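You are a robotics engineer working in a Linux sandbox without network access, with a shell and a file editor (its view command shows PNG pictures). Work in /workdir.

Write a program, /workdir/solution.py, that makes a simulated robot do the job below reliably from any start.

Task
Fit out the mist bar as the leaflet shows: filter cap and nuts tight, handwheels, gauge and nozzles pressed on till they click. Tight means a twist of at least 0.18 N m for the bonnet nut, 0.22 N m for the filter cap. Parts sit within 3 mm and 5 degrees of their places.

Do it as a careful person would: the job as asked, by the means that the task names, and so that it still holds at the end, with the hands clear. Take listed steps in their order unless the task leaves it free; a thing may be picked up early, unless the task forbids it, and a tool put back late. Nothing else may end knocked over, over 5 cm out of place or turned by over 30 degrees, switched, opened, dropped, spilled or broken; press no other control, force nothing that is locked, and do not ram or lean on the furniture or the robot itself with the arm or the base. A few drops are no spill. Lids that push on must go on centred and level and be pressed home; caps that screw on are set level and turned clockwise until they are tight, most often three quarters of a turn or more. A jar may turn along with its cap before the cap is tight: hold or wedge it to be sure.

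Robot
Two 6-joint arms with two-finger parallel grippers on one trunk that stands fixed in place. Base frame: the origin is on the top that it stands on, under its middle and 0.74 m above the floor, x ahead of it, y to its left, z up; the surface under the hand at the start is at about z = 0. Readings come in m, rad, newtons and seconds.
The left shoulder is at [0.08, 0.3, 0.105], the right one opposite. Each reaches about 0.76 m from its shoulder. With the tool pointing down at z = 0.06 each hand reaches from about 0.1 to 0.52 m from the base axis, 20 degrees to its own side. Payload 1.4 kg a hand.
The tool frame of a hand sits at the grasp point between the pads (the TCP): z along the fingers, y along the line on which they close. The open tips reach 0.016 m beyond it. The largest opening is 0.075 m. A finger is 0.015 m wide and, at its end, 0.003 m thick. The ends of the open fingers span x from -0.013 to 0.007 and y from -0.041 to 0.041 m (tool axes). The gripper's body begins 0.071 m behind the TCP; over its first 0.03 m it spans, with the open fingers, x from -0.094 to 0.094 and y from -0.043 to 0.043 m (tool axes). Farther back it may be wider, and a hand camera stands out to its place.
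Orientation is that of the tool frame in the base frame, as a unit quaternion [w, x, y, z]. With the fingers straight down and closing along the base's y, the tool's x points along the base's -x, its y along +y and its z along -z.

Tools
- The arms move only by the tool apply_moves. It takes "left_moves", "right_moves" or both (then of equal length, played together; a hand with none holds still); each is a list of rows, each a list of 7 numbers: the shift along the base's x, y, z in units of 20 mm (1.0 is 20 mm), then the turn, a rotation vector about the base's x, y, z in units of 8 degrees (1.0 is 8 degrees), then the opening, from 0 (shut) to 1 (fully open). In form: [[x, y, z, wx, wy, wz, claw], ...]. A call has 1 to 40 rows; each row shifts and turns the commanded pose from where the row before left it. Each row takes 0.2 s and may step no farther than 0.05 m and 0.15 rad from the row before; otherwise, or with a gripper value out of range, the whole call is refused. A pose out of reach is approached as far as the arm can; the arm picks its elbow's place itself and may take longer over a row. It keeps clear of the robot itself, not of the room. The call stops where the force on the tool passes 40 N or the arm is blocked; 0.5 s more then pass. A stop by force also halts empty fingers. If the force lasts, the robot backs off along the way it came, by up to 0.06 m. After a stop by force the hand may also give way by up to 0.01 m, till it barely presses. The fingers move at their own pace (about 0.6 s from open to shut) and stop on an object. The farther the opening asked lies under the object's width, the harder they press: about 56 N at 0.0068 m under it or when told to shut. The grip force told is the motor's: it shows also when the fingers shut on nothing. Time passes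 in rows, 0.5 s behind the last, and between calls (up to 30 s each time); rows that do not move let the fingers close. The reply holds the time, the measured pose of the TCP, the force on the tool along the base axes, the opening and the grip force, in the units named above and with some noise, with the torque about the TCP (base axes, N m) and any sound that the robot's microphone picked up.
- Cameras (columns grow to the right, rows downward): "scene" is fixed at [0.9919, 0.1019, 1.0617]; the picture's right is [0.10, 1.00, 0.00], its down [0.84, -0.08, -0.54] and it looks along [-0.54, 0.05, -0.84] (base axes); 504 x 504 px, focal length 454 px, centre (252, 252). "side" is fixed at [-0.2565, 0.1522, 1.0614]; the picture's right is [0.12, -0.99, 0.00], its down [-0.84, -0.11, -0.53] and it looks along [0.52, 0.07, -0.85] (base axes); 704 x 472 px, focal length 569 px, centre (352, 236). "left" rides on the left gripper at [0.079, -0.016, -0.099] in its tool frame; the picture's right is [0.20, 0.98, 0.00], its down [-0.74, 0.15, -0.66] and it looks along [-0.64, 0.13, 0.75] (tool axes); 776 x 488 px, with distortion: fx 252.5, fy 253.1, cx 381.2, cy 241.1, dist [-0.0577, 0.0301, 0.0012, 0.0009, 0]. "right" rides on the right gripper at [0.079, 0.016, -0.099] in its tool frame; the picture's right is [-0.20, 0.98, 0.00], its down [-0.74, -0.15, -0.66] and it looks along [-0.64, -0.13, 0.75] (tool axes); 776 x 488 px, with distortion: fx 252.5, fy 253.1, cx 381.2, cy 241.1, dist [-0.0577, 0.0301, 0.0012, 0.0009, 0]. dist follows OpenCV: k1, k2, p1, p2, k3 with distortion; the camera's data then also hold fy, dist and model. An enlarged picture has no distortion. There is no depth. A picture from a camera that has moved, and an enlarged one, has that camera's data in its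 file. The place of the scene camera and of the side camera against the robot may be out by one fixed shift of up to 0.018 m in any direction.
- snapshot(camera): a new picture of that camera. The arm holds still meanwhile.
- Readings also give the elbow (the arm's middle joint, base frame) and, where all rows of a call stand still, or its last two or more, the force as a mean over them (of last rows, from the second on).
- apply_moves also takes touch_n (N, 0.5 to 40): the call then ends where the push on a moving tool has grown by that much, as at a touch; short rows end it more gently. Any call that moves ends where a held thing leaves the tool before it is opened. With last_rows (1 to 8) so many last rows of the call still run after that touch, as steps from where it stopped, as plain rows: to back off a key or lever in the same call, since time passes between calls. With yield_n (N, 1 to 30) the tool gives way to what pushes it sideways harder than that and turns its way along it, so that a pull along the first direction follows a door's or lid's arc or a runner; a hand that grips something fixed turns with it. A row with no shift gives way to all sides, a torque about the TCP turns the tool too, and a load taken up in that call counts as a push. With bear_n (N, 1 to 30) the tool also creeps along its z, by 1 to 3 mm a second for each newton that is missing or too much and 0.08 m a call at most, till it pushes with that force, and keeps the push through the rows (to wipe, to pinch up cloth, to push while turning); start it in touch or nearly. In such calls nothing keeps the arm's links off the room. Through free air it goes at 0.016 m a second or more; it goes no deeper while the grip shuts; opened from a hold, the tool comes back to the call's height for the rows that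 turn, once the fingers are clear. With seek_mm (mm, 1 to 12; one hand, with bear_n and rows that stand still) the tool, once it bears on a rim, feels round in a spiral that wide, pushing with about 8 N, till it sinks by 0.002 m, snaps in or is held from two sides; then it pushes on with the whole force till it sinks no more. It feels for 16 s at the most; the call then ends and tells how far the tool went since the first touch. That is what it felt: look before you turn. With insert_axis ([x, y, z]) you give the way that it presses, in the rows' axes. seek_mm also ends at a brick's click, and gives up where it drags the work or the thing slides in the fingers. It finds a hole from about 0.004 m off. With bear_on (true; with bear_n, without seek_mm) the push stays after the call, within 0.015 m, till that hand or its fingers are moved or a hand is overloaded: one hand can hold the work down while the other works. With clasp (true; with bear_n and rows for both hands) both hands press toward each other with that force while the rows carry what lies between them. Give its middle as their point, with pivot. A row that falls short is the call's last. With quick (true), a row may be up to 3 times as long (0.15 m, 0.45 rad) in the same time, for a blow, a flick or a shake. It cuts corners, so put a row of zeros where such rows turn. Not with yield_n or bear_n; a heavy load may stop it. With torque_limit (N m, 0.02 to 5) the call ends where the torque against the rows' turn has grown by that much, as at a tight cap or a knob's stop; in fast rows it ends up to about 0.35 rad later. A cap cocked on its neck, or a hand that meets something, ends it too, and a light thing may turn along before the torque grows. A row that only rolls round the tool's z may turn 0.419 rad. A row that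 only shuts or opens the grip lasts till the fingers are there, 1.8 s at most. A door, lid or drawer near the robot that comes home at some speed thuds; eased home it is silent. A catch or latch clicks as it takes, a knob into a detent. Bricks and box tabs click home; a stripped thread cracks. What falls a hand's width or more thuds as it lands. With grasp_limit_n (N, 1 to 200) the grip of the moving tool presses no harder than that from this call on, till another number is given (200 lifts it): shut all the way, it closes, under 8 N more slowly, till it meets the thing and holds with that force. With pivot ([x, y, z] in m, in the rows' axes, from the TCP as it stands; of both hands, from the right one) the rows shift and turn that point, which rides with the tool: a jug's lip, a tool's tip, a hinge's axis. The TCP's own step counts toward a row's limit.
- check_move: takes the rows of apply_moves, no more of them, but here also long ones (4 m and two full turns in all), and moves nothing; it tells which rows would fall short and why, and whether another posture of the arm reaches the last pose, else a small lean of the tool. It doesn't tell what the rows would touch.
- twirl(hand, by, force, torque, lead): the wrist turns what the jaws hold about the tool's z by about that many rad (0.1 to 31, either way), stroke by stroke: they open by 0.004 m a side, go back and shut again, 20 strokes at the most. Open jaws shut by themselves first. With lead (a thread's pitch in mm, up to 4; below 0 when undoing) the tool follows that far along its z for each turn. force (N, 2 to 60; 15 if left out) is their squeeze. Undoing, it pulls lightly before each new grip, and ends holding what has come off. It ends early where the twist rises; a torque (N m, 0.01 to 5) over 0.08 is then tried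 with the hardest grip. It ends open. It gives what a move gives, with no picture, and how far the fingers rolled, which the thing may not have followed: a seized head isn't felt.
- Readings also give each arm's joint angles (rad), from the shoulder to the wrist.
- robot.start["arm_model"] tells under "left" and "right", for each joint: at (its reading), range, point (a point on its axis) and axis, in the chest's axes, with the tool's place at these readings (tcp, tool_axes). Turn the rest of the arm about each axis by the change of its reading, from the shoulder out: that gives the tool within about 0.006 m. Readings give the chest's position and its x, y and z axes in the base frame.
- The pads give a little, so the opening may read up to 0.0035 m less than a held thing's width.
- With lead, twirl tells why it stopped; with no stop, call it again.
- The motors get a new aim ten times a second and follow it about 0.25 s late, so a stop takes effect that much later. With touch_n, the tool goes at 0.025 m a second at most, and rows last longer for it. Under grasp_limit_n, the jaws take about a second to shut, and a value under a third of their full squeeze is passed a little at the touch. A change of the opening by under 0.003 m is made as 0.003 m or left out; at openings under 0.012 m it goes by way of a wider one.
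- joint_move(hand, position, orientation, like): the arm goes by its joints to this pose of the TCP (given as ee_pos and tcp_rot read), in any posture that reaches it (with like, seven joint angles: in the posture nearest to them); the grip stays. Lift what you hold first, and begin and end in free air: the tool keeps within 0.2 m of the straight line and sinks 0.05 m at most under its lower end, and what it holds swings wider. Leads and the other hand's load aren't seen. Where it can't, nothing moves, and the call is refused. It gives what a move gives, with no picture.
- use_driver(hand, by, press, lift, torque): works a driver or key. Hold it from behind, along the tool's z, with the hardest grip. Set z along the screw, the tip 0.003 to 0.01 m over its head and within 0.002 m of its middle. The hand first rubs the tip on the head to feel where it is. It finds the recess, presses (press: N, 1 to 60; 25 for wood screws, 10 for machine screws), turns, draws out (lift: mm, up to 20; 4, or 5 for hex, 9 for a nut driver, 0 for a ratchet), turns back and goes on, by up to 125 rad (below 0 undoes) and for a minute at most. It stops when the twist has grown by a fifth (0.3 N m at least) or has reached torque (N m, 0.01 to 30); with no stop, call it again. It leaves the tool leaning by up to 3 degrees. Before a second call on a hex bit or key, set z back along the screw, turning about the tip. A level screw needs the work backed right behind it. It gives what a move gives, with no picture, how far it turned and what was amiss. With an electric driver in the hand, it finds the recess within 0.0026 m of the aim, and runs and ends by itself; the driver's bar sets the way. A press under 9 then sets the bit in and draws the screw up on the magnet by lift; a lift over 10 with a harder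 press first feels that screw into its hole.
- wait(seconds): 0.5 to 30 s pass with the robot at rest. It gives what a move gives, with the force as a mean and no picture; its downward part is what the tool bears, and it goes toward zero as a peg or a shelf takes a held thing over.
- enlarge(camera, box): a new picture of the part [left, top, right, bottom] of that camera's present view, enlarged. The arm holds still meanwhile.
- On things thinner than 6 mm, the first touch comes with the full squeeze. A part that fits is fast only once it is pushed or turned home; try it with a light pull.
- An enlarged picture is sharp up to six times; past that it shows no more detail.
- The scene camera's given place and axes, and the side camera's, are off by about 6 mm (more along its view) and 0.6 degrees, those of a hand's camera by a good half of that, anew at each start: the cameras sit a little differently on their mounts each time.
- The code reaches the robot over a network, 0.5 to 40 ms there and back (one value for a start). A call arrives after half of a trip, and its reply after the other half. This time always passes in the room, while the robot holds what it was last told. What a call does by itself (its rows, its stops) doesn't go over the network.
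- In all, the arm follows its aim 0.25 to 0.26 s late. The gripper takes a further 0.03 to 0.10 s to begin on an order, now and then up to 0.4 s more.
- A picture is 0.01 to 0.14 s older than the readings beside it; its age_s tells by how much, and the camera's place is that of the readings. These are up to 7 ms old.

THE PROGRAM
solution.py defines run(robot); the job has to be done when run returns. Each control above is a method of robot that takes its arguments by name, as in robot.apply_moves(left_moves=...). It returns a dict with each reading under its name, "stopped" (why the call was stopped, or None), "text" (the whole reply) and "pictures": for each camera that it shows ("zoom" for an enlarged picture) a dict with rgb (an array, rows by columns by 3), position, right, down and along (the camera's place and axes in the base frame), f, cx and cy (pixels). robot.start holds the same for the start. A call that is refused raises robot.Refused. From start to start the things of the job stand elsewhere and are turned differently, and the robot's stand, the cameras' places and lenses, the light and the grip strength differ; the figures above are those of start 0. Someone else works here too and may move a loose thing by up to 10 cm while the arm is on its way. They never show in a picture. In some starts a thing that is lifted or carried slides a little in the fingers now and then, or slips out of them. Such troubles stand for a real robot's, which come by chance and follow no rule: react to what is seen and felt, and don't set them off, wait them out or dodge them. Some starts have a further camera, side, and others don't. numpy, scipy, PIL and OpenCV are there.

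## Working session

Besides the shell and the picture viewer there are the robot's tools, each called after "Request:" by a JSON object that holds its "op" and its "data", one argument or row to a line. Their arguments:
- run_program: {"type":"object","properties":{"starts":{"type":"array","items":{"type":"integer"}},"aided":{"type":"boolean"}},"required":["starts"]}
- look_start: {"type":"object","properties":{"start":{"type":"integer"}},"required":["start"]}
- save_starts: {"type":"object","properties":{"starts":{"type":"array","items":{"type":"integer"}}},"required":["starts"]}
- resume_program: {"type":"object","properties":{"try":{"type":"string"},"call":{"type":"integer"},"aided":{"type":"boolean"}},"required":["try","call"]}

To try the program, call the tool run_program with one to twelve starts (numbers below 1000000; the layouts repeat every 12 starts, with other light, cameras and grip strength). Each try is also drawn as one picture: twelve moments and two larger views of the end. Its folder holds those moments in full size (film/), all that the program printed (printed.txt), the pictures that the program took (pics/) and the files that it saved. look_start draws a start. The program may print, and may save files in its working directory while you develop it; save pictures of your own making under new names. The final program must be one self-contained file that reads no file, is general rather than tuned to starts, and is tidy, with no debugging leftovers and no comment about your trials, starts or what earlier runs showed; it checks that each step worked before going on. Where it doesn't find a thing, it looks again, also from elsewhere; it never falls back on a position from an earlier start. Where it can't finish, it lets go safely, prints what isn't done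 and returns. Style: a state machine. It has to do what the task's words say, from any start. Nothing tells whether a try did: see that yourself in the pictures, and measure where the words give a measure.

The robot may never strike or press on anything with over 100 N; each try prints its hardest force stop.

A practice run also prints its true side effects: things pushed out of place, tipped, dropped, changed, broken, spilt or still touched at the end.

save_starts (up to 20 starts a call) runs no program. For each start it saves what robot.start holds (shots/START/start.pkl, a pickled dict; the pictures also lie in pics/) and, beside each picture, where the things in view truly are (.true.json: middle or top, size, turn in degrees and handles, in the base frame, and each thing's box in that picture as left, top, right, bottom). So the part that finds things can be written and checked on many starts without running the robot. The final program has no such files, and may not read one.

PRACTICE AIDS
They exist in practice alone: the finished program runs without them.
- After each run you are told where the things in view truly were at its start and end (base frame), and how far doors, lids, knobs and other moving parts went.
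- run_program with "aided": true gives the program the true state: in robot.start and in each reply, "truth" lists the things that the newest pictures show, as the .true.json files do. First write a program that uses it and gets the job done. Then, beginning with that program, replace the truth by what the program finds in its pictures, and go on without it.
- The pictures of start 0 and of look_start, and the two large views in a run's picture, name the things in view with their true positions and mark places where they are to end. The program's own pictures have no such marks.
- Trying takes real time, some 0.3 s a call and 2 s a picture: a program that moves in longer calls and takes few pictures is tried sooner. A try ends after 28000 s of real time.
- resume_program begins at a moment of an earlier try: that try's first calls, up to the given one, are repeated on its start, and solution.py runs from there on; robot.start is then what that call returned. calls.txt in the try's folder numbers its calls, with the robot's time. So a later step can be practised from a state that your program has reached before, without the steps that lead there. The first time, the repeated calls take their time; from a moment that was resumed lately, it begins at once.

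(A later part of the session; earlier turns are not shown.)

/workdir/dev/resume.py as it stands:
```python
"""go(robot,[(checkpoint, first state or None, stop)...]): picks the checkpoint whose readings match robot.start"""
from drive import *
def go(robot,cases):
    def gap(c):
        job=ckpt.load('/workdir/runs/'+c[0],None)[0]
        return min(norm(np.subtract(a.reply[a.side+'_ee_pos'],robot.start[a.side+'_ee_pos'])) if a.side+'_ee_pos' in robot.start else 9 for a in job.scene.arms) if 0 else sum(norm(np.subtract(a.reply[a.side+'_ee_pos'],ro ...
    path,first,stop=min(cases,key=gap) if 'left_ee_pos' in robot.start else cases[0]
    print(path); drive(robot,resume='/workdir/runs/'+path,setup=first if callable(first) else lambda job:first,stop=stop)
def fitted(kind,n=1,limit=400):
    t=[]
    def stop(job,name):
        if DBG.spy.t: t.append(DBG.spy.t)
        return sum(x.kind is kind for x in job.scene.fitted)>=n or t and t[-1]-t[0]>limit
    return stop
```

Request:
{"op": "resume_program", "data": {
  "try": "037_start21",
  "call": 180,
  "aided": true
}}

```text
start 21: the program ran to its end; ended at 351 s after 15 calls; force stops 0; side effects: none; picture: runs/040_start21/film.png
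truly, at the start (base frame, m): valve cartridge middle [0.384, -0.153, 0.029], turned -43.0 degrees; valve cartridge middle [0.394, 0.234, 0.029], turned 125.0 degrees; valve cartridge middle [0.082, 0.158, 0.029], turned -159.0 degrees; valve cartridge middle [0.365, -0.301, 0.029], turned 148.0 degrees; filter screen middle [0.558, 0.094, 0.031], turned 51.0 degrees; sealing ring middle [0.798, 0.234, 0.031], turned -120.0 degrees; bonnet nut middle [0.518, 0.035, 0.008], turned -80.0 degrees; red handwheel middle [0.476, 0.441, 0.008], turned -150.0 degrees; blue mist nozzle middle [0.408, -0.029, 0.009], turned -63.0 degrees; bonnet nut middle [0.417, 0.299, 0.008], turned 157.0 degrees; red handwheel middle [0.348, 0.345, 0.008], turned 79.0 degrees; orange mist nozzle middle [0.148, 0.053, 0.009], turned 142.0 degrees; bonnet nut middle [0.212, 0.102, 0.008], turned -9.0 degrees; red handwheel middle [0.324, 0.17, 0.008], turned -31.0 degrees; orange mist nozzle middle [0.231, 0.018, 0.04], turned 116.0 degrees; bonnet nut middle [0.314, 0.277, 0.008], turned 45.0 degrees
truly, at the end (base frame, m): valve cartridge middle [0.384, -0.153, 0.029], turned -43.0 degrees; valve cartridge middle [0.394, 0.234, 0.029], turned 125.0 degrees; valve cartridge middle [0.082, 0.158, 0.029], turned -159.0 degrees; valve cartridge middle [0.365, -0.301, 0.029], turned 148.0 degrees; filter screen middle [0.563, 0.28, 0.071], turned 32.0 degrees; sealing ring middle [0.561, 0.28, 0.069], turned 169.0 degrees; bonnet nut middle [0.518, 0.035, 0.008], turned -80.0 degrees; red handwheel middle [0.476, 0.441, 0.008], turned -150.0 degrees; blue mist nozzle middle [0.408, -0.029, 0.009], turned -63.0 degrees; bonnet nut middle [0.417, 0.299, 0.008], turned 157.0 degrees;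 red handwheel middle [0.348, 0.345, 0.008], turned 79.0 degrees; orange mist nozzle middle [0.148, 0.053, 0.009], turned 142.0 degrees; bonnet nut middle [0.212, 0.102, 0.008], turned -9.0 degrees; red handwheel middle [0.324, 0.17, 0.008], turned -31.0 degrees; orange mist nozzle middle [0.231, 0.018, 0.04], turned 116.0 degrees; bonnet nut middle [0.314, 0.277, 0.008], turned 45.0 degrees
037_start21/c0180_inspect.pkl
```

```bash
cd /workdir/dev
for s in 17 20 22; do grep "no move" ../runs/037_start$s/log.txt | awk '!seen[$6 $7]++' | cut -c1-200; done; cat t62.py | head -30
```

```text
282 t517 no move for cartridge [array([ 827.3619, -266.5542,   27.4898])]
905 t1733 no move for orange nozzle [array([ 750.0112, -291.4076,    8.1705])]
1039 t1987 no move for blue nozzle [array([ 572.7625, -192.2977,    6.8163])]
1036 t2064 no move for orange nozzle [array([ 483.694 , -740.5934,    8.978 ]), array([ 575.9829, -726.1988,    8.4269])]
308 t523 no move for cartridge [array([ 790.235 , -176.1489,   10.4147]), array([ 714.6932, -185.0969,    9.9176])]
"""what blocks: best reachable tools for a far thing"""
from t23 import *
s,name=int(sys.argv[1]),sys.argv[2]; sc=scene_of(s)
ts=[t for t in sc.loose if name in t.kind.name and t.kind in PARTS]; t=max(ts,key=lambda t:min(norm((t.middle-shoulder(sd))[:2]) for sd in SIDES))
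arm=min(sc.arms,key=lambda a:norm(t.middle-shoulder(a.side))); G=grasps_of(t.kind)
room=Room(sc,arm,[o for o in sc.loose if o.kind in PARTS])
for skew in map(float,sys.argv[3:]):
    op=RING_OPENING if t.kind is RING else min(2*t.kind.radius+.01+abs(skew)*.4*MM,OPEN)
    T=levelled(t.pose)@G.tools(skew*DEG); q,ins=arm.solve(T); idx=np.nonzero((ins>0.0)&(T[...,2,2]<-.1))
    if not len(idx[0]): print(skew,'unreachable',ins.max()); continue
    hand=hand_balls(arm.side,op); tips=hand[:,2]>-.008; T=T[idx]; q=q[idx]
    b=arm_balls(arm.side,q,hand[~tips]); cl=clearance(b,room.things,.05); h=height_over_table(b[:,:(~tips).sum()]); ht=height_over_table(placed(T,hand[tips]))
    own=clearance(placed(T,hand),obstacles_of(t))
    sco=np.minimum(np.minimum(cl,h),ins[idx]*.2); 
    for k in np.argsort(-sco)[:2]:
        i=np.argmin([clearance(b[k,j:j+1],room.things,.05) for j in range(b.shape[1])])
        print(skew,len(T),'clear %.0f table %.0f tip %.0f own %.0f inside %.2f tilt %.0f h %.0f e %.0f'%(cl[k]*1e3,h[k]*1e3,ht[k]*1e3,own[k]*1e3,ins[idx][k],G.tilt[idx[0][k]]/DEG,G.pinch[idx[0][k],2]*1e3,-math.asin(T[k,2,2])/DEG),'q',q[k].round(2),'ball',i-(~tips).sum(),(carry(inverse(sc.bar),b[k,i,:3])*1e3).round(),round(b[k,i,3]*1e3))
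```

```bash
cd /workdir; ls; ls dev | head -150; wc -l src/*.py
```

```text
build.py
dev
mont.py
pics
runs
shots
solution.py
src
start0
v
__pycache__
bar.pkl
bar2.pkl
barmodel.py
bars.pkl
bg.pkl
cal.pkl
cam.py
capx.npy
capx2.npy
chk.pkl
ckpt.py
drive.py
dry.py
e1.py
e2.py
e3.py
e4.py
e5.py
e6.py
e7.py
e8.py
e9.py
ed.py
ev.sh
exp.py
exp2.py
exp_nut.py
exp_ring.py
id8.pkl
items.py
jl.py
kin.py
lag.py
lg.sh
lib.py
mkscenes.py
probe.pkl
pv.py
rect.py
rep.py
resume.py
scene0.pkl
scene1.pkl
scene10.pkl
scene11.pkl
scene2.pkl
scene3.pkl
scene4.pkl
scene5.pkl
scene6.pkl
scene7.pkl
scene8.pkl
scene9.pkl
see.py
shapes.py
sm.py
sol_exp1.py
spy.py
src_ctx6
src_ctx7
src_ctx8
src_ctx9
src_run37
sv.py
sv2.py
sv3.py
t1.py
t10.py
t11.py
t12.py
t13.py
t14.py
t15.py
t16.py
t17.py
t18.py
t19.py
t2.py
t20.py
t21.py
t22.py
t23.py
t23fix.py
t24.py
t25.py
t26.py
t27.py
t28.py
t29.py
t3.py
t30.py
t31.py
t32.py
t33.py
t34.py
t35.py
t36.py
t4.py
t40.py
t41.py
t42.py
t43.py
t44.py
t45.py
t46.py
t47.py
t5.py
t50.py
t51.py
t52.py
t53.py
t54.py
t55.py
t56.py
t57.py
t58.py
t6.py
t60.py
t61.py
t62.py
t63.py
t64.py
t65.py
t66.py
t7.py
t70.py
t71.py
t72.py
t73.py
t74.py
t75.py
t76.py
t77.py
t78.py
t79.py
t8.py
t80.py
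t81.py
t82.py
t83.py
t84.py
t85.py
t86.py
t87.py
t88.py
t9.py
topview.py
    89 src/a_geom.py
   162 src/b_solids.py
   113 src/c_models.py
   271 src/d_view.py
    85 src/e_kin.py
    98 src/f_room.py
   313 src/g_arm.py
   395 src/h_find.py
   105 src/i_plan.py
   277 src/j_grasp.py
   117 src/k_survey.py
   624 src/l_job.py
  2649 total
```

```bash
cd /workdir; cat src/l_job.py
```

```text
# ---------------------------------------------------------------- the job

SQUEEZE = {SCREEN: 25, RING: 25}
FIRMEST = {"lay": 12, "screw": 4, "press": 32}
PITCH, STROKE, FREE_TURN, TIGHT = 2 * MM, 30 * DEG, 990 * DEG, 0.38


class Job:
    """The state machine. Each state does one thing, checks it, and returns the state to go on with."""

    def __init__(self, robot):
        self.robot, self.scene = robot, Scene(robot)
        self.survey, self.chance = Survey(self.scene), np.random.default_rng(2)
        self.todo, self.undone, self.tries = [list(step) for step in STEPS], [], collections.Counter()
        self.move, self.seat, self.tool, self.unchecked = None, None, None, []
        self.slip, self.placed, self.felt = np.eye(4), False, False
        self.level, self.turned, self.ahead, self.sweep, self.twists = 0.0, 0.0, 0.0, 0.0, []

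    def run(self):
        state = self.look_round
        while state:
            try:
                state = state()
            except self.robot.Refused:
                state = self.choose if self.may("refusal", 4) else self.finish if state != self.finish else None

    def may(self, what, most, within=None):
        """Counts a try at something for the present seat, or within one move, and tells whether it is still allowed."""
        self.tries[within or self.seat, what] += 1
        return self.tries[within or self.seat, what] <= most

    # ------------------------------------------------------------ what to do next

    def look_round(self):
        if not (self.survey.find_bar() and self.survey.calibrate()):
            return self.look_round if self.may("survey", 1) else self.finish
        for count in range(12):
            if count >= 4 and self.survey.complete():
                break
            self.survey.look_further()
        note('known', count, [(k.name, len(self.scene.all_of(k))) for k in FIXTURES + PARTS if len(self.scene.all_of(k)) != k.count])  #D
        self.scene.floor, self.unchecked = 0, [thing for thing in self.scene.loose if thing.kind in PARTS]
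        return self.choose

    def choose(self):
        scene = self.scene
        if any(arm.held for arm in scene.arms):
            return self.set_aside
        if self.unchecked:
            return self.rescue
        self.todo = [step for step in self.todo if step]
        if not self.todo:
            return self.finish
        self.seat = max(self.todo[0], key=lambda seat: min(norm((scene.bar @ seat.pose)[:3, 3] - shoulder(side)) for side in SIDES))
        self.move = plan_move(scene, self.seat, self.chance)
        if self.move is None:
            note('no move for', self.seat.kind.name, [t.middle * 1e3 for t in scene.all_of(self.seat.kind)])  #D
            return self.search
        m = self.move  #D
        note('MOVE', m.thing.kind.name, m.thing.middle * 1e3, m.arm.side, 'tilt', m.pick.grasps.tilt[m.grasp] / DEG, 'h', m.pick.grasps.pinch[m.grasp] * 1e3, 'skew', m.pick.skew / DEG, 'cost', m.cost, 'seat' if m.seat else 'table', (m.seat or m.put).pose[:3, 3] * 1e3)  #D
        return self.approach if self.may("move", 12) else self.give_up

    def rescue(self):
        """Before anything is fitted, moves a part away from where it would later be hemmed in."""
        thing = self.unchecked[-1]
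        self.move = plan_rescue(self.scene, thing, self.chance) if thing in self.scene.loose and self.may("rescue", 6, thing) else None
        if self.move:
            m = self.move  #D
            note('MOVE', m.thing.kind.name, m.thing.middle * 1e3, m.arm.side, 'tilt', m.pick.grasps.tilt[m.grasp] / DEG, 'skew', m.pick.skew / DEG, 'cost', m.cost, 'RESCUE', m.put.pose[:3, 3] * 1e3)  #D
            return self.approach
        self.unchecked.pop()
        return self.choose

    def search(self):
        """Looks for a part that is missing, or more closely at those for which there is no grasp."""
        scene, kind = self.scene, self.seat.kind
        if not self.may("search", 16):
            return self.give_up
        count, known = self.tries[self.seat, "search"], scene.all_of(kind)
        if count > 3:
            scene.astray.add(kind)
        if count % 6 == 0:
            scene.unseen = np.maximum(scene.unseen, 0.6)
        self.survey.look_further(np.array([known[count // 2 % len(known)].middle]) if known and count % 2 else None)
        return self.choose

    def give_up(self):
        """Leaves out the present seat, and what would have to go on top of it."""
        left = [seat for step in self.todo for seat in step if norm(seat.pose[:2, 3] - self.seat.pose[:2, 3]) < MM]
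        note('GIVE UP', [seat.kind.name for seat in left])  #D
        self.undone += left
        self.todo = [[seat for seat in step if seat not in left] for step in self.todo]
        return self.choose

    def finish(self):
        if self.move and self.move.arm.held:
            self.leave()
        for arm in self.scene.arms:
            self.park(arm)
        left = self.undone + [seat for step in self.todo for seat in step]
        print("Not done: " + ", ".join(seat.kind.name for seat in left) if left else "All parts are fitted.")

    def park(self, arm):
        return np.abs(arm.joints - PARKED).max() < 0.15 or Room(self.scene, arm).travel(PARKED)

    def hover(self, arm, tool, then=None):
        """Takes the tool to a pose by a free way, if it may then go straight on to another."""
        joints, inside = arm.solve(tool)
        onward = [] if then is None else [(arm.line_to(then, tool), SLOW)]
        return inside > 0 and Room(self.scene, arm).travel(joints, onward, rest=3)

    # ------------------------------------------------------------ picking up

    def approach(self):
        move = self.move
        arm, self.tool = move.arm, move.pick.tool(move.grasp)
        self.park(self.scene.other(arm))
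        arm.anchor()
        if Room(self.scene, arm).clear(arm.joints[None], hand_balls(arm.side, move.pick.opening))[0][0] > 4 * MM or self.park(arm):
            arm.grip(move.pick.opening)
        if self.hover(arm, arm.raised(self.tool, RISE), self.tool):
            return self.aim
        note('NO WAY')  #D
        arm.failures.append((self.tool, 8))
        self.tries[self.seat, "move"] -= 0.75
        return self.choose

    def aim(self):
        """Measures the part and its neighbours from above it, and checks that the grasp is still a good one."""
        scene, move = self.scene, self.move
        arm, thing, planned = move.arm, move.thing, move.pick.tool(move.grasp)
        for count in range(4):
            view = scene.look(arm, thing.middle, 0.075)
            scene.see_bar(view)
            found = scene.find_again(view, thing)
            shot(view, 'pick', [thing])  #D
            if not found:
                arm.failures.append((planned, 2))
                return self.look_back
            if count == 0:
                scene.notice(view, sure=thing)
            wanted = levelled(thing.pose) @ inverse(move.pick.pose) @ planned
            note('seen', (wanted - planned)[:3, 3] * 1e3, 'slip', (view.slip @ wanted - wanted)[:3, 3] * 1e3, 'arm off', step_between(arm.raised(view.slip @ wanted, RISE), arm.pose) * 1e3)  #D
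            if norm(step_between(planned, wanted) * [1, 1, 1, 0.2, 0.2, 0.2]) > 0.03 or not move.pick.allows(scene, thing, wanted, move.grasp):
                return self.choose
            self.slip, wanted = view.slip, view.slip @ wanted
            self.tool, off = arm.unswung(wanted, (0, 0, 0.009)), norm((wanted - arm.pose)[:2, 3])
            if off < 6 * MM and (self.tool is not wanted or count == 3):
                if Room(scene, arm).permits((arm.line_to(self.tool), SLOW)):
                    return self.reach_ring if thing.kind is RING else self.reach
                break
            if not (self.hover(arm, arm.raised(wanted, RISE)) if off > 0.01 else arm.go(arm.raised(wanted, RISE), rest=3)):
                break
        arm.failures.append((planned, 8))
        return self.choose

    def look_back(self):
        """Looks round for a part that isn't where it was."""
        scene, arm, thing = self.scene, self.move.arm, self.move.thing
        note('NOT THERE')  #D
        thing.blur, thing.sightings, thing.absences = 0.01, 0, thing.absences + 1
        scene.notice(scene.look(arm))
        if thing in scene.loose and thing.absences > 2:
            scene.loose.remove(thing)
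        scene.miss(thing.middle)
        self.survey.look_further(np.array([thing.middle]))
        return self.choose

    def reach(self):
        """Brings the open fingers down round the part, the last bit by feel."""
        arm, goal = self.move.arm, carry(self.tool, TIP)
        above, near = arm.raised(self.tool, 0.8 * RISE), arm.raised(self.tool, arm.doubt_in_height(self.tool))
        arm.follow((arm.line_to(above), 0.012), (arm.line_to(near, above), 0.008))
        note('near', (carry(arm.pose, TIP) - goal) * 1e3, 'for', (near - self.tool)[2, 3] * 1e3)  #D
        arm.nudge(TIP, goal, 1.2 * MM)
        arm.dip(TIP, carry(arm.pose, TIP)[2] - goal[2] + 1.5 * MM * self.move.thing.lying)
        note('down', (carry(arm.pose, TIP) - goal) * 1e3, step_between(self.tool, arm.pose)[3:] / DEG)  #D
        return self.grasp if carry(arm.pose, TIP)[2] - goal[2] < 7.5 * MM else self.missed

    def reach_ring(self):
        """Brings one fingertip down inside the ring and one outside it, till they stand on what it lies on."""
        scene, move = self.scene, self.move
        arm, ring = move.arm, move.thing
        for aside in np.array([0.6, -0.4, 1.6]) * MM:
            arm.go(arm.raised(self.tool, 0.019 if move.pick.skew else 0.0095), 0.01, rest=3)
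            before, view = carry(self.slip, ring.middle), scene.look(arm, ring.middle, 0.045, slip=self.slip)
            scene.find_again(view, ring)
            self.slip, middle = view.slip, carry(view.slip, ring.middle)
            self.tool = shifted(self.tool, middle - before)
            out = unit((carry(self.tool, CORNER) - middle) * [1, 1, 0])
            ground = carry(self.tool, CORNER) + aside * out
            arm.nudge(CORNER, ground + 4.5 * MM * UP, 0.4 * MM)
            arm.dip(CORNER, carry(arm.pose, CORNER)[2] - ground[2] + 3 * MM)
            note('ring tip', (carry(arm.pose, CORNER) - ground) @ np.c_[out, np.cross(UP, out), UP] * 1e3, 'moved', (middle - before) * 1e3)  #D
            shot(scene.look(arm, ring.middle, 0.045, slip=self.slip), 'tip', [ring])  #D
            if carry(arm.pose, CORNER)[2] < ground[2] + 3.3 * MM:
                return self.grasp
        return self.missed

    def grasp(self):
        """Shuts the fingers, lifts the part and checks that it has come along."""
        scene, move = self.scene, self.move
        arm, thing, grasps, tool = move.arm, move.thing, move.pick.grasps, move.arm.pose
        arm.grip(0, grasp_limit_n=SQUEEZE.get(thing.kind, 55))
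        width = grasps.width[move.grasp]
        note('gap', arm.gap * 1e3, 'width', width * 1e3, 'force', arm.reply[arm.side + '_grasp_force'], step_between(tool, arm.pose) * 1e3)  #D
        if not -min(4 * MM, 0.4 * width) < arm.gap + 1.2 * MM - width < min(4 * MM, 0.4 * width) + 0.025 * abs(move.pick.skew):
            return self.missed
        planned, pinch = grasps.in_tool[move.grasp], grasps.pinch[move.grasp] * UP
        seen = planned if move.pick.skew else inverse(tool) @ self.slip @ levelled(thing.pose)
        place = carry(seen, pinch) * [1, 0, 1] + carry(planned, pinch) * [0, 1, 0]
        thing.in_tool = frame(turn_onto(planned[:3, 2], unit(seen[:3, 2] * [1, 0, 1])) @ planned[:3, :3], place) @ frame(None, -pinch)
        thing.planned, thing.width, arm.held = planned, min(arm.gap, width), thing
        scene.loose.remove(thing)
        arm.go(arm.raised(arm.pose, RISE), 0.012, free=False)
        if self.sight() or self.holds():
            return self.bring
        arm.held = None
        scene.loose.append(thing)
        return self.missed

    def holds(self):
        arm = self.move.arm
        return arm.gap > min(0.6 * arm.held.width, 6 * MM)

    def missed(self):
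        move = self.move
        note('MISSED')  #D
        move.arm.failures.append((self.tool, 3))
        move.arm.grip(move.pick.opening)
        move.arm.go(move.arm.raised(move.arm.pose, max((self.tool - move.arm.pose)[2, 3] + RISE, 0)), 0.012, free=False)
        found = self.scene.find_again(self.scene.look(move.arm, move.thing.middle, 0.075, slip=self.slip), move.thing)
        if not found:
            self.scene.astray.add(move.thing.kind)
        return self.choose if found else self.look_back

    def lost(self):
        """Looks for a part that has left the fingers."""
        scene, arm, thing = self.scene, self.move.arm, self.move.thing
        note('LOST', arm.gap * 1e3)  #D
        places = np.array([thing.middle, arm.pose[:3, 3]]) * [1, 1, 0]
        arm.held = None
        arm.follow(free=False, rest=0)
        scene.astray.add(thing.kind)
        for place in np.linspace(*places, 4):
            scene.miss(place, 0.16)
        self.survey.look_further(places[1:])
        self.survey.look_further()
        return self.choose

    # ------------------------------------------------------------ carrying

    def goal(self):
        """The pose in which the held part is to end, as the arm's own readings have it."""
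        move = self.move
        return shifted(self.slip @ self.scene.bar @ move.seat.pose, move.parallax) if move.seat else move.put.pose

    def foot(self):
        """Where the held part's foot is against its goal, and how its axis leans."""
        part = inverse(self.goal()) @ self.move.arm.pose @ self.move.thing.in_tool
        return np.r_[part[:3, 3], part[:2, 2]]

    def tool_for(self, height, like=None):
        """The pose of the tool, near another, that holds the part in line over its goal with its foot so much higher."""
        goal, in_tool = shifted(self.goal(), height * UP), self.move.thing.in_tool
        part = (self.move.arm.pose if like is None else like) @ in_tool
        return frame(turn_onto(part[:3, 2], goal[:3, 2]) @ part[:3, :3], goal[:3, 3]) @ inverse(in_tool)

    def sight(self, seat=None):
        """Measures the held part, and the post of a seat, in one picture. Tells whether the part is there."""
        scene, move = self.scene, self.move
        points = carry(move.arm.pose @ move.thing.in_tool, move.thing.kind.skin.points)
        if seat:
            points = np.r_[points, [carry(self.goal(), (min(seat.entry - 0.035, 0.03) - seat.home) * UP)]]
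        view = scene.look(move.arm, points, 0.014, slip=self.slip)
        seen = self.holds() and scene.see_held(view, max(abs(move.pick.skew) / 2, (15 if move.thing.kind is RING else 2) * DEG))
        if seat and scene.see_seat(view, seat):
            self.slip, self.placed = view.slip, True
        note('sight', self.foot() * 1e3 if seat else '', truth_of(self))  #D
        return seen

    def slid(self):
        """Tells whether the part sits so differently in the fingers that the way to put it has to be chosen anew."""
< truncated lines 286-348 >
...lf.move.arm, self.move.thing
        note('LEAVE')  #D
        room, path = Room(self.scene, arm), arm.line_to(shifted(arm.pose, -arm.pose[2, 3] * UP))
        free = np.minimum(np.minimum(*room.clear(path, room.tool_balls())), arm.inside(path)) > 0
        arm.follow((np.r_[[arm.joints], path[np.cumprod(free) > 0]], SLOW), free=False)
        thing.pose, self.slip = arm.pose @ thing.in_tool, np.eye(4)
        self.let_go()
        return self.loosen

    def put_down(self):
        """Sets the part on the table."""
        scene, move = self.scene, self.move
        arm, thing = move.arm, move.thing
        self.sight()
        if not self.holds():
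            return self.lost
        if self.slid():
            return self.rethink
        arm.go(self.tool_for(2 * MM + arm.doubt_in_height(self.tool_for(0))), 0.006, rest=3)
        arm.dip(thing.in_tool[:3, 3], (arm.pose @ thing.in_tool - self.goal())[2, 3] + 9 * MM)
        note('put down', (arm.pose @ thing.in_tool - self.goal())[:3, 3] * 1e3)  #D
        thing.pose = shifted(levelled(move.put.pose), (arm.pose @ thing.in_tool - self.goal())[:3, 3] * [1, 1, 0])
        thing.blur, thing.level = 3 * MM, thing.middle[2]
        scene.loose.append(thing)
        self.let_go()
        if scene.find_again(scene.look(arm, thing.middle, 0.075), thing):
            return self.choose
        scene.astray.add(thing.kind)
        return self.look_back

    def let_go(self):
        arm = self.move.arm
        arm.follow(free=False, rest=0)
        arm.grip(max(self.move.put.opening, 0.011))
        arm.held = None
        arm.go(shifted(arm.pose, self.move.put.rise * UP), 0.012, free=False)

    # ------------------------------------------------------------ fitting

    def align(self):
        """Brings the part's foot over the mouth of its seat."""
        move = self.move
        arm, seat, mouth = move.arm, move.seat, move.seat.entry - move.seat.home
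        for _ in range(6):
            seen = self.sight(seat)
            if not self.holds():
                return self.lost
            if self.slid():
                return self.rethink
            if not seen and not self.may("part unseen", 2, move):
                return self.baulk
            foot = self.foot()
            off, lean, height = norm(foot[:2]), norm(foot[3:]), foot[2] - mouth
            if seen and off < 3.5 * MM and lean < 2 * DEG and 2 * MM < height < 9 * MM:
                break
            level = mouth + 5 * MM if off < 3.5 * MM or seat.over == seat.entry else max(foot[2], mouth + 5 * MM)
            arm.go(arm.unswung(self.tool_for(level), move.thing.in_tool[:3, 3]), 0.008, rest=3)
        else:
            if not self.may("out of line", 1, move) or off > 6 * MM:
                return self.baulk
        if not self.placed and self.may("seat unseen", 4):
            return self.baulk
        return self.lay_ring if seat.kind is RING else self.enter

    def enter(self):
        """Aims the foot finely and lowers it into the mouth."""
        move = self.move
        arm, seat, foot = move.arm, move.seat, move.thing.in_tool[:3, 3]
        mouth, misses = seat.entry - seat.home, self.tries[move, "miss"]
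        aside = 1.5 * MM * (misses > 1) * rot_z(2.4 * misses)[0]
        arm.nudge(foot, carry(self.goal(), (mouth - MM) * UP + aside), 0.5 * MM)
        note('nudged', self.foot() * 1e3)  #D
        arm.dip(foot, self.foot()[2] - mouth + 5.5 * MM)
        note('dipped', self.foot() * 1e3, 'depth', (mouth - self.foot()[2]) * 1e3)  #D
        if self.foot()[2] > mouth - 2.6 * MM:
            arm.go(shifted(arm.pose, -2.5 * MM * UP), 0.004, free=False, push=pushing(carry(arm.pose, foot), 4))
            note('pushed', self.foot() * 1e3, 'depth', (mouth - self.foot()[2]) * 1e3)  #D
        return self.push_home if self.foot()[2] < mouth - 2.6 * MM and norm(self.foot()[:2]) < 5 * MM else self.back_off

    def back_off(self):
        """Lifts a part that has missed the mouth. As its foot stood on the rim, what it seemed to be higher or lower
        than that tells by how much the camera misjudges its distance."""
        move = self.move
        arm, seat, mouth = move.arm, move.seat, move.seat.entry - move.seat.home
        if self.sight(seat) and abs(self.foot()[2] - mouth) < 4.5 * MM:
            line = unit(carry(arm.pose, move.thing.in_tool[:3, 3]) - (arm.pose @ arm.camera_in_tool())[:3, 3])
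            move.parallax += line * (self.foot()[2] - mouth + 0.5 * MM) / min(line[2], -0.6)
            note('parallax', move.parallax * 1e3, self.foot() * 1e3)  #D
        arm.go(shifted(arm.pose, (mouth + 7 * MM - self.foot()[2]) * UP), 0.006, free=False)
        return self.align if self.may("miss", 4, move) else self.baulk

    def lay_ring(self):
        """Hooks the ring's far side over the neck, draws it up against that and lets it slide down."""
        move = self.move
        arm, seat = move.arm, move.seat
        mouth, centre = seat.entry - seat.home, move.thing.in_tool[:3, 3]
        far = unit((carry(arm.pose, centre) - carry(arm.pose, CORNER)) * [1, 1, 0])
        level = self.tool_for(mouth + 9 * MM)
        pivot = carry(level, CORNER)
        arm.go(frame(rot_vec(np.cross(UP, far) * 7 * DEG), pivot + far * MM) @ shifted(level, -pivot), 0.008, rest=3)
        arm.nudge(centre, carry(self.goal(), mouth * UP) + far * MM, 0.4 * MM)
        note('ring over', self.foot() * 1e3, 'far', far @ self.goal()[:3, :3], truth_of(self))  #D
        arm.dip(CORNER, carry(arm.pose, CORNER)[2] - self.goal()[2, 3] - mouth + MM)
        note('ring down', self.foot() * 1e3, 'tip', (carry(arm.pose, CORNER)[2] - self.goal()[2, 3] - mouth) * 1e3)  #D
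        arm.nudge(centre, carry(self.goal(), self.foot()[2] * UP) - 1.5 * MM * far, 0.4 * MM)
        self.sight(seat)  #D
        self.let_go()
        return self.inspect_ring

    def inspect_ring(self):
        """Looks whether the ring has slid down the neck."""
        self.move.thing.pose = self.scene.bar @ self.move.seat.pose
        seen, part = self.see_let_go()
        if not seen or norm(part[:2, 3]) > 4 * MM:
            return self.loosen
        if part[2, 3] < 7 * MM and norm(part[:2, 2]) < 9 * DEG:
            return self.accept
        return self.press_ring if norm(part[:2, 2]) > 4 * DEG and self.may("press", 3, self.move) else self.loosen

    def press_ring(self):
        """With a fingertip, presses the side of a cocked ring that has stayed on the rim down past it."""
        scene, move = self.scene, self.move
        arm, ring, station = move.arm, move.thing, seat_station(Room(scene, move.arm), move.seat)
        high = unit(-ring.pose[:3, 2] * [1, 1, 0])
        along = ((station.tools @ np.r_[CORNER, 1])[..., :3] - station.pose[:3, 3]) @ high / RING_MIDDLE
        costs = station.costs + 40 * np.abs(1 - along)
        tool = shifted(station.tools[np.unravel_index(np.argmin(costs), costs.shape)], MM * high)
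        arm.grip(0, grasp_limit_n=10)
        if not np.isfinite(costs).any() or not self.hover(arm, shifted(self.slip @ tool, 0.025 * UP)):
            return self.loosen
        self.see_let_go()
        arm.go(shifted(self.slip @ tool, 9 * MM * UP), 0.008, rest=3)
        goal = carry(self.slip @ tool, CORNER) - 0.01 * UP
        arm.nudge(CORNER, goal + 0.01 * UP, 0.5 * MM)
        arm.dip(CORNER, carry(arm.pose, CORNER)[2] - goal[2])
        note('ring pressed', (carry(arm.pose, CORNER) - goal) * 1e3)  #D
        if carry(arm.pose, CORNER)[2] > goal[2] + 3 * MM:
            arm.go(shifted(arm.pose, -4 * MM * UP), 0.004, free=False, push=pushing(goal, 4))
            note('ring pressed', (carry(arm.pose, CORNER) - goal) * 1e3)  #D
            arm.follow(free=False, rest=0)
        arm.go(shifted(self.slip @ tool, 0.03 * UP), 0.012, free=False)
        return self.inspect_ring

    def push_home(self):
        """Takes the part down its seat, and pushes harder while it sticks."""
        arm, seat, force = self.move.arm, self.move.seat, 0
        self.slip = shifted(self.slip, self.goal()[:3, :2] @ self.foot()[:2])
        arm.heard = ""
        for _ in range(30):
            height = self.foot()[2]
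            step = 3 * MM if force else np.clip(height - 2 * MM, 4 * MM, 0.012)
            played = arm.go(self.tool_for(height - step), 0.005, free=False, push=pushing(self.goal()[:3, 3], force))
            note('F', force, self.foot() * 1e3, arm.exerted()[:3], arm.heard)  #D
            force += 4 * (height - self.foot()[2] < 0.4 * step)
            astray = not played or self.foot()[2] < -0.01 or norm(self.foot()[:2]) > 7 * MM
            if "snap" in arm.heard or astray or force > FIRMEST[seat.fixing]:
                break
        self.felt = "snap" in arm.heard or seat.fixing != "press" and not astray and self.foot()[2] < (2 if seat.fixing == "lay" else 10) * MM
        if not self.felt:
            arm.follow(free=False)
            if self.sight(seat) and (norm(self.foot()[:2]) > 4 * MM or self.foot()[2] > seat.entry - seat.home - 2 * MM):
                return self.back_off
        return self.start_thread if seat.fixing == "screw" else self.release

    def start_thread(self):
        """Finds how far the hand can turn about the seat's axis."""
        self.level, self.turned, self.twists = self.foot()[2], 0.0, []
        room, axis = Room(self.scene, self.move.arm), frame(None, self.goal()[:3, 3])
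        tools = axis @ frames(turns(2, np.outer([-1, 1], SPINS[1:23])), np.zeros(3)) @ inverse(axis) @ self.tool_for(0)
        self.ahead, behind = SPINS[np.cumprod(tool_costs(room, tools, self.move.put.opening, self.level) < 9, 1).sum(1)]
        self.sweep = max(self.ahead + behind, 20 * DEG)
        note('thread', self.level * 1e3, 'ahead', self.ahead / DEG, 'sweep', self.sweep / DEG)  #D
        return self.screw

    def turn(self, angle, pace, **options):
        """Turns the tool clockwise about the seat's axis, at the height that the thread gives. Returns how far it went."""
        arm, axis, before = self.move.arm, frame(None, self.goal()[:3, 3]), self.move.arm.pose
        tool = self.tool_for(max(self.level - PITCH * self.turned / (2 * math.pi), 0))
        angles = np.linspace(0, -angle, 2 + int(abs(angle) / (2 * DEG)))
        arm.follow((solve_joints(arm.side, axis @ frames(turns(2, angles), np.zeros(3)) @ inverse(axis) @ tool)[0], pace), **options)
        went = angle - wrap(angle + step_between(before, arm.pose)[5])
        self.ahead -= went
        return went

    def twist(self, angle):
        """Turns the gripped part, and returns by how much the twist then exceeds that of the free thread."""
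        arm = self.move.arm
        went = self.turn(angle, 0.04, free=False, push=pushing(self.goal()[:3, 3], 3))
        self.turned += went
        self.twists.append(arm.wrench[5])
        note('twist', angle / DEG, 'went', went / DEG, 'sum', self.turned / DEG, self.foot() * 1e3, 'read', arm.wrench[5], arm.heard, truth_of(self))  #D
        return arm.wrench[5] - (np.median(self.twists[:-1]) if len(self.twists) > 3 else 0.05)

    def wind_back(self, angle):
        """Takes a new grip on the part, further back."""
        arm = self.move.arm
        arm.follow(free=False, rest=0)
        arm.grip(self.move.put.opening)
        self.turn(-min(angle, max(self.sweep - self.ahead, 0)), FAST)
        arm.grip(0, grasp_limit_n=55)

    def screw(self):
        """One short stroke, clockwise."""
        if self.ahead < 15 * DEG:
            self.wind_back(self.sweep)
        if not self.holds() or self.turned > 12 * math.pi or not self.may("stroke", 400):
            self.felt = False
            return self.release
        return self.tighten if self.twist(min(self.ahead, STROKE / 2 if self.turned > FREE_TURN else STROKE)) > 0.2 else self.screw

    def tighten(self):
        """Turns on with a fresh grip, in small steps, till the part is surely tight."""
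        self.wind_back(max(45 * DEG - self.ahead, 0))
        self.felt = self.holds() and any(self.twist(step * DEG) > TIGHT for step in (8, 9, 11, 14))
        return self.release if self.felt else self.screw

    def release(self):
        move = self.move
        move.thing.pose = shifted(self.scene.bar @ move.seat.pose, max(self.foot()[2], 0) * UP * (not self.felt))
        self.let_go()
        return self.inspect

    def see_let_go(self):
        """Measures the part that has been let go on its seat. Tells whether it is there, and its pose against its home."""
        scene, seat, thing = self.scene, self.move.seat, self.move.thing
        view = scene.look(self.move.arm, carry(self.goal(), [(0, 0, thing.kind.height), (0, 0, 0.02 - seat.home)]), 0.03, slip=self.slip)
        scene.loose.append(thing)
        if scene.see_seat(view, seat):
            self.slip = view.slip
        scene.loose.remove(thing)
        seen = scene.see_fitted(view, thing)
        part = inverse(scene.bar @ seat.pose) @ thing.pose
        note('INSPECT', thing.kind.name, 'felt', self.felt, 'seen', seen, part[:3, 3] * 1e3, part[:2, 2] / DEG, truth_of(self))  #D
        return seen, part

    def inspect(self):
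        """Looks whether the part sits at its home."""
        seat, (seen, part) = self.move.seat, self.see_let_go()
        in_line = norm(part[:2, 3]) < 4 * MM and norm(part[:2, 2]) < 9 * DEG
        self.felt |= seat.fixing == "lay" and seen and part[2, 3] < 1.5 * MM
        high = part[2, 3] > (8 if seat.kind is SCREEN else 3) * MM
        doubted = seen and (high or not in_line) and seat.fixing != "press" and self.may("doubt", 2)
        return self.accept if self.felt and not doubted else self.retake if in_line else self.loosen

    def accept(self):
        seat, thing = self.move.seat, self.move.thing
        note('FITTED', thing.kind.name)  #D
        thing.pose = seat.pose
        self.scene.fitted.append(thing)
        self.todo[0].remove(seat)
        return self.choose

    def retake(self):
        """Takes hold again of a part that stands on its seat but isn't home."""
        move = self.move
        arm, thing = move.arm, move.thing
        if not self.may("retake", 4):
            self.scene.loose.append(thing)
            return self.give_up
        thing.in_tool = thing.planned
        arm.go(self.tool_for(max(thing.pose[2, 3] - move.seat.home, 0)), 0.008, rest=3)
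        arm.grip(0, grasp_limit_n=SQUEEZE.get(thing.kind, 55))
        arm.held = thing
        return self.push_home if self.holds() else self.lost

    def loosen(self):
        """Counts a part that has missed its seat among the loose things again."""
        scene, thing = self.scene, self.move.thing
        note('LOOSEN')  #D
        thing.level = thing.middle[2]
        scene.loose.append(thing)
        scene.astray.add(thing.kind)
        return self.choose if scene.find_again(scene.look(self.move.arm, thing.middle, 0.075, slip=self.slip), thing) else self.look_back


def run(robot):
    Job(robot).run()
```

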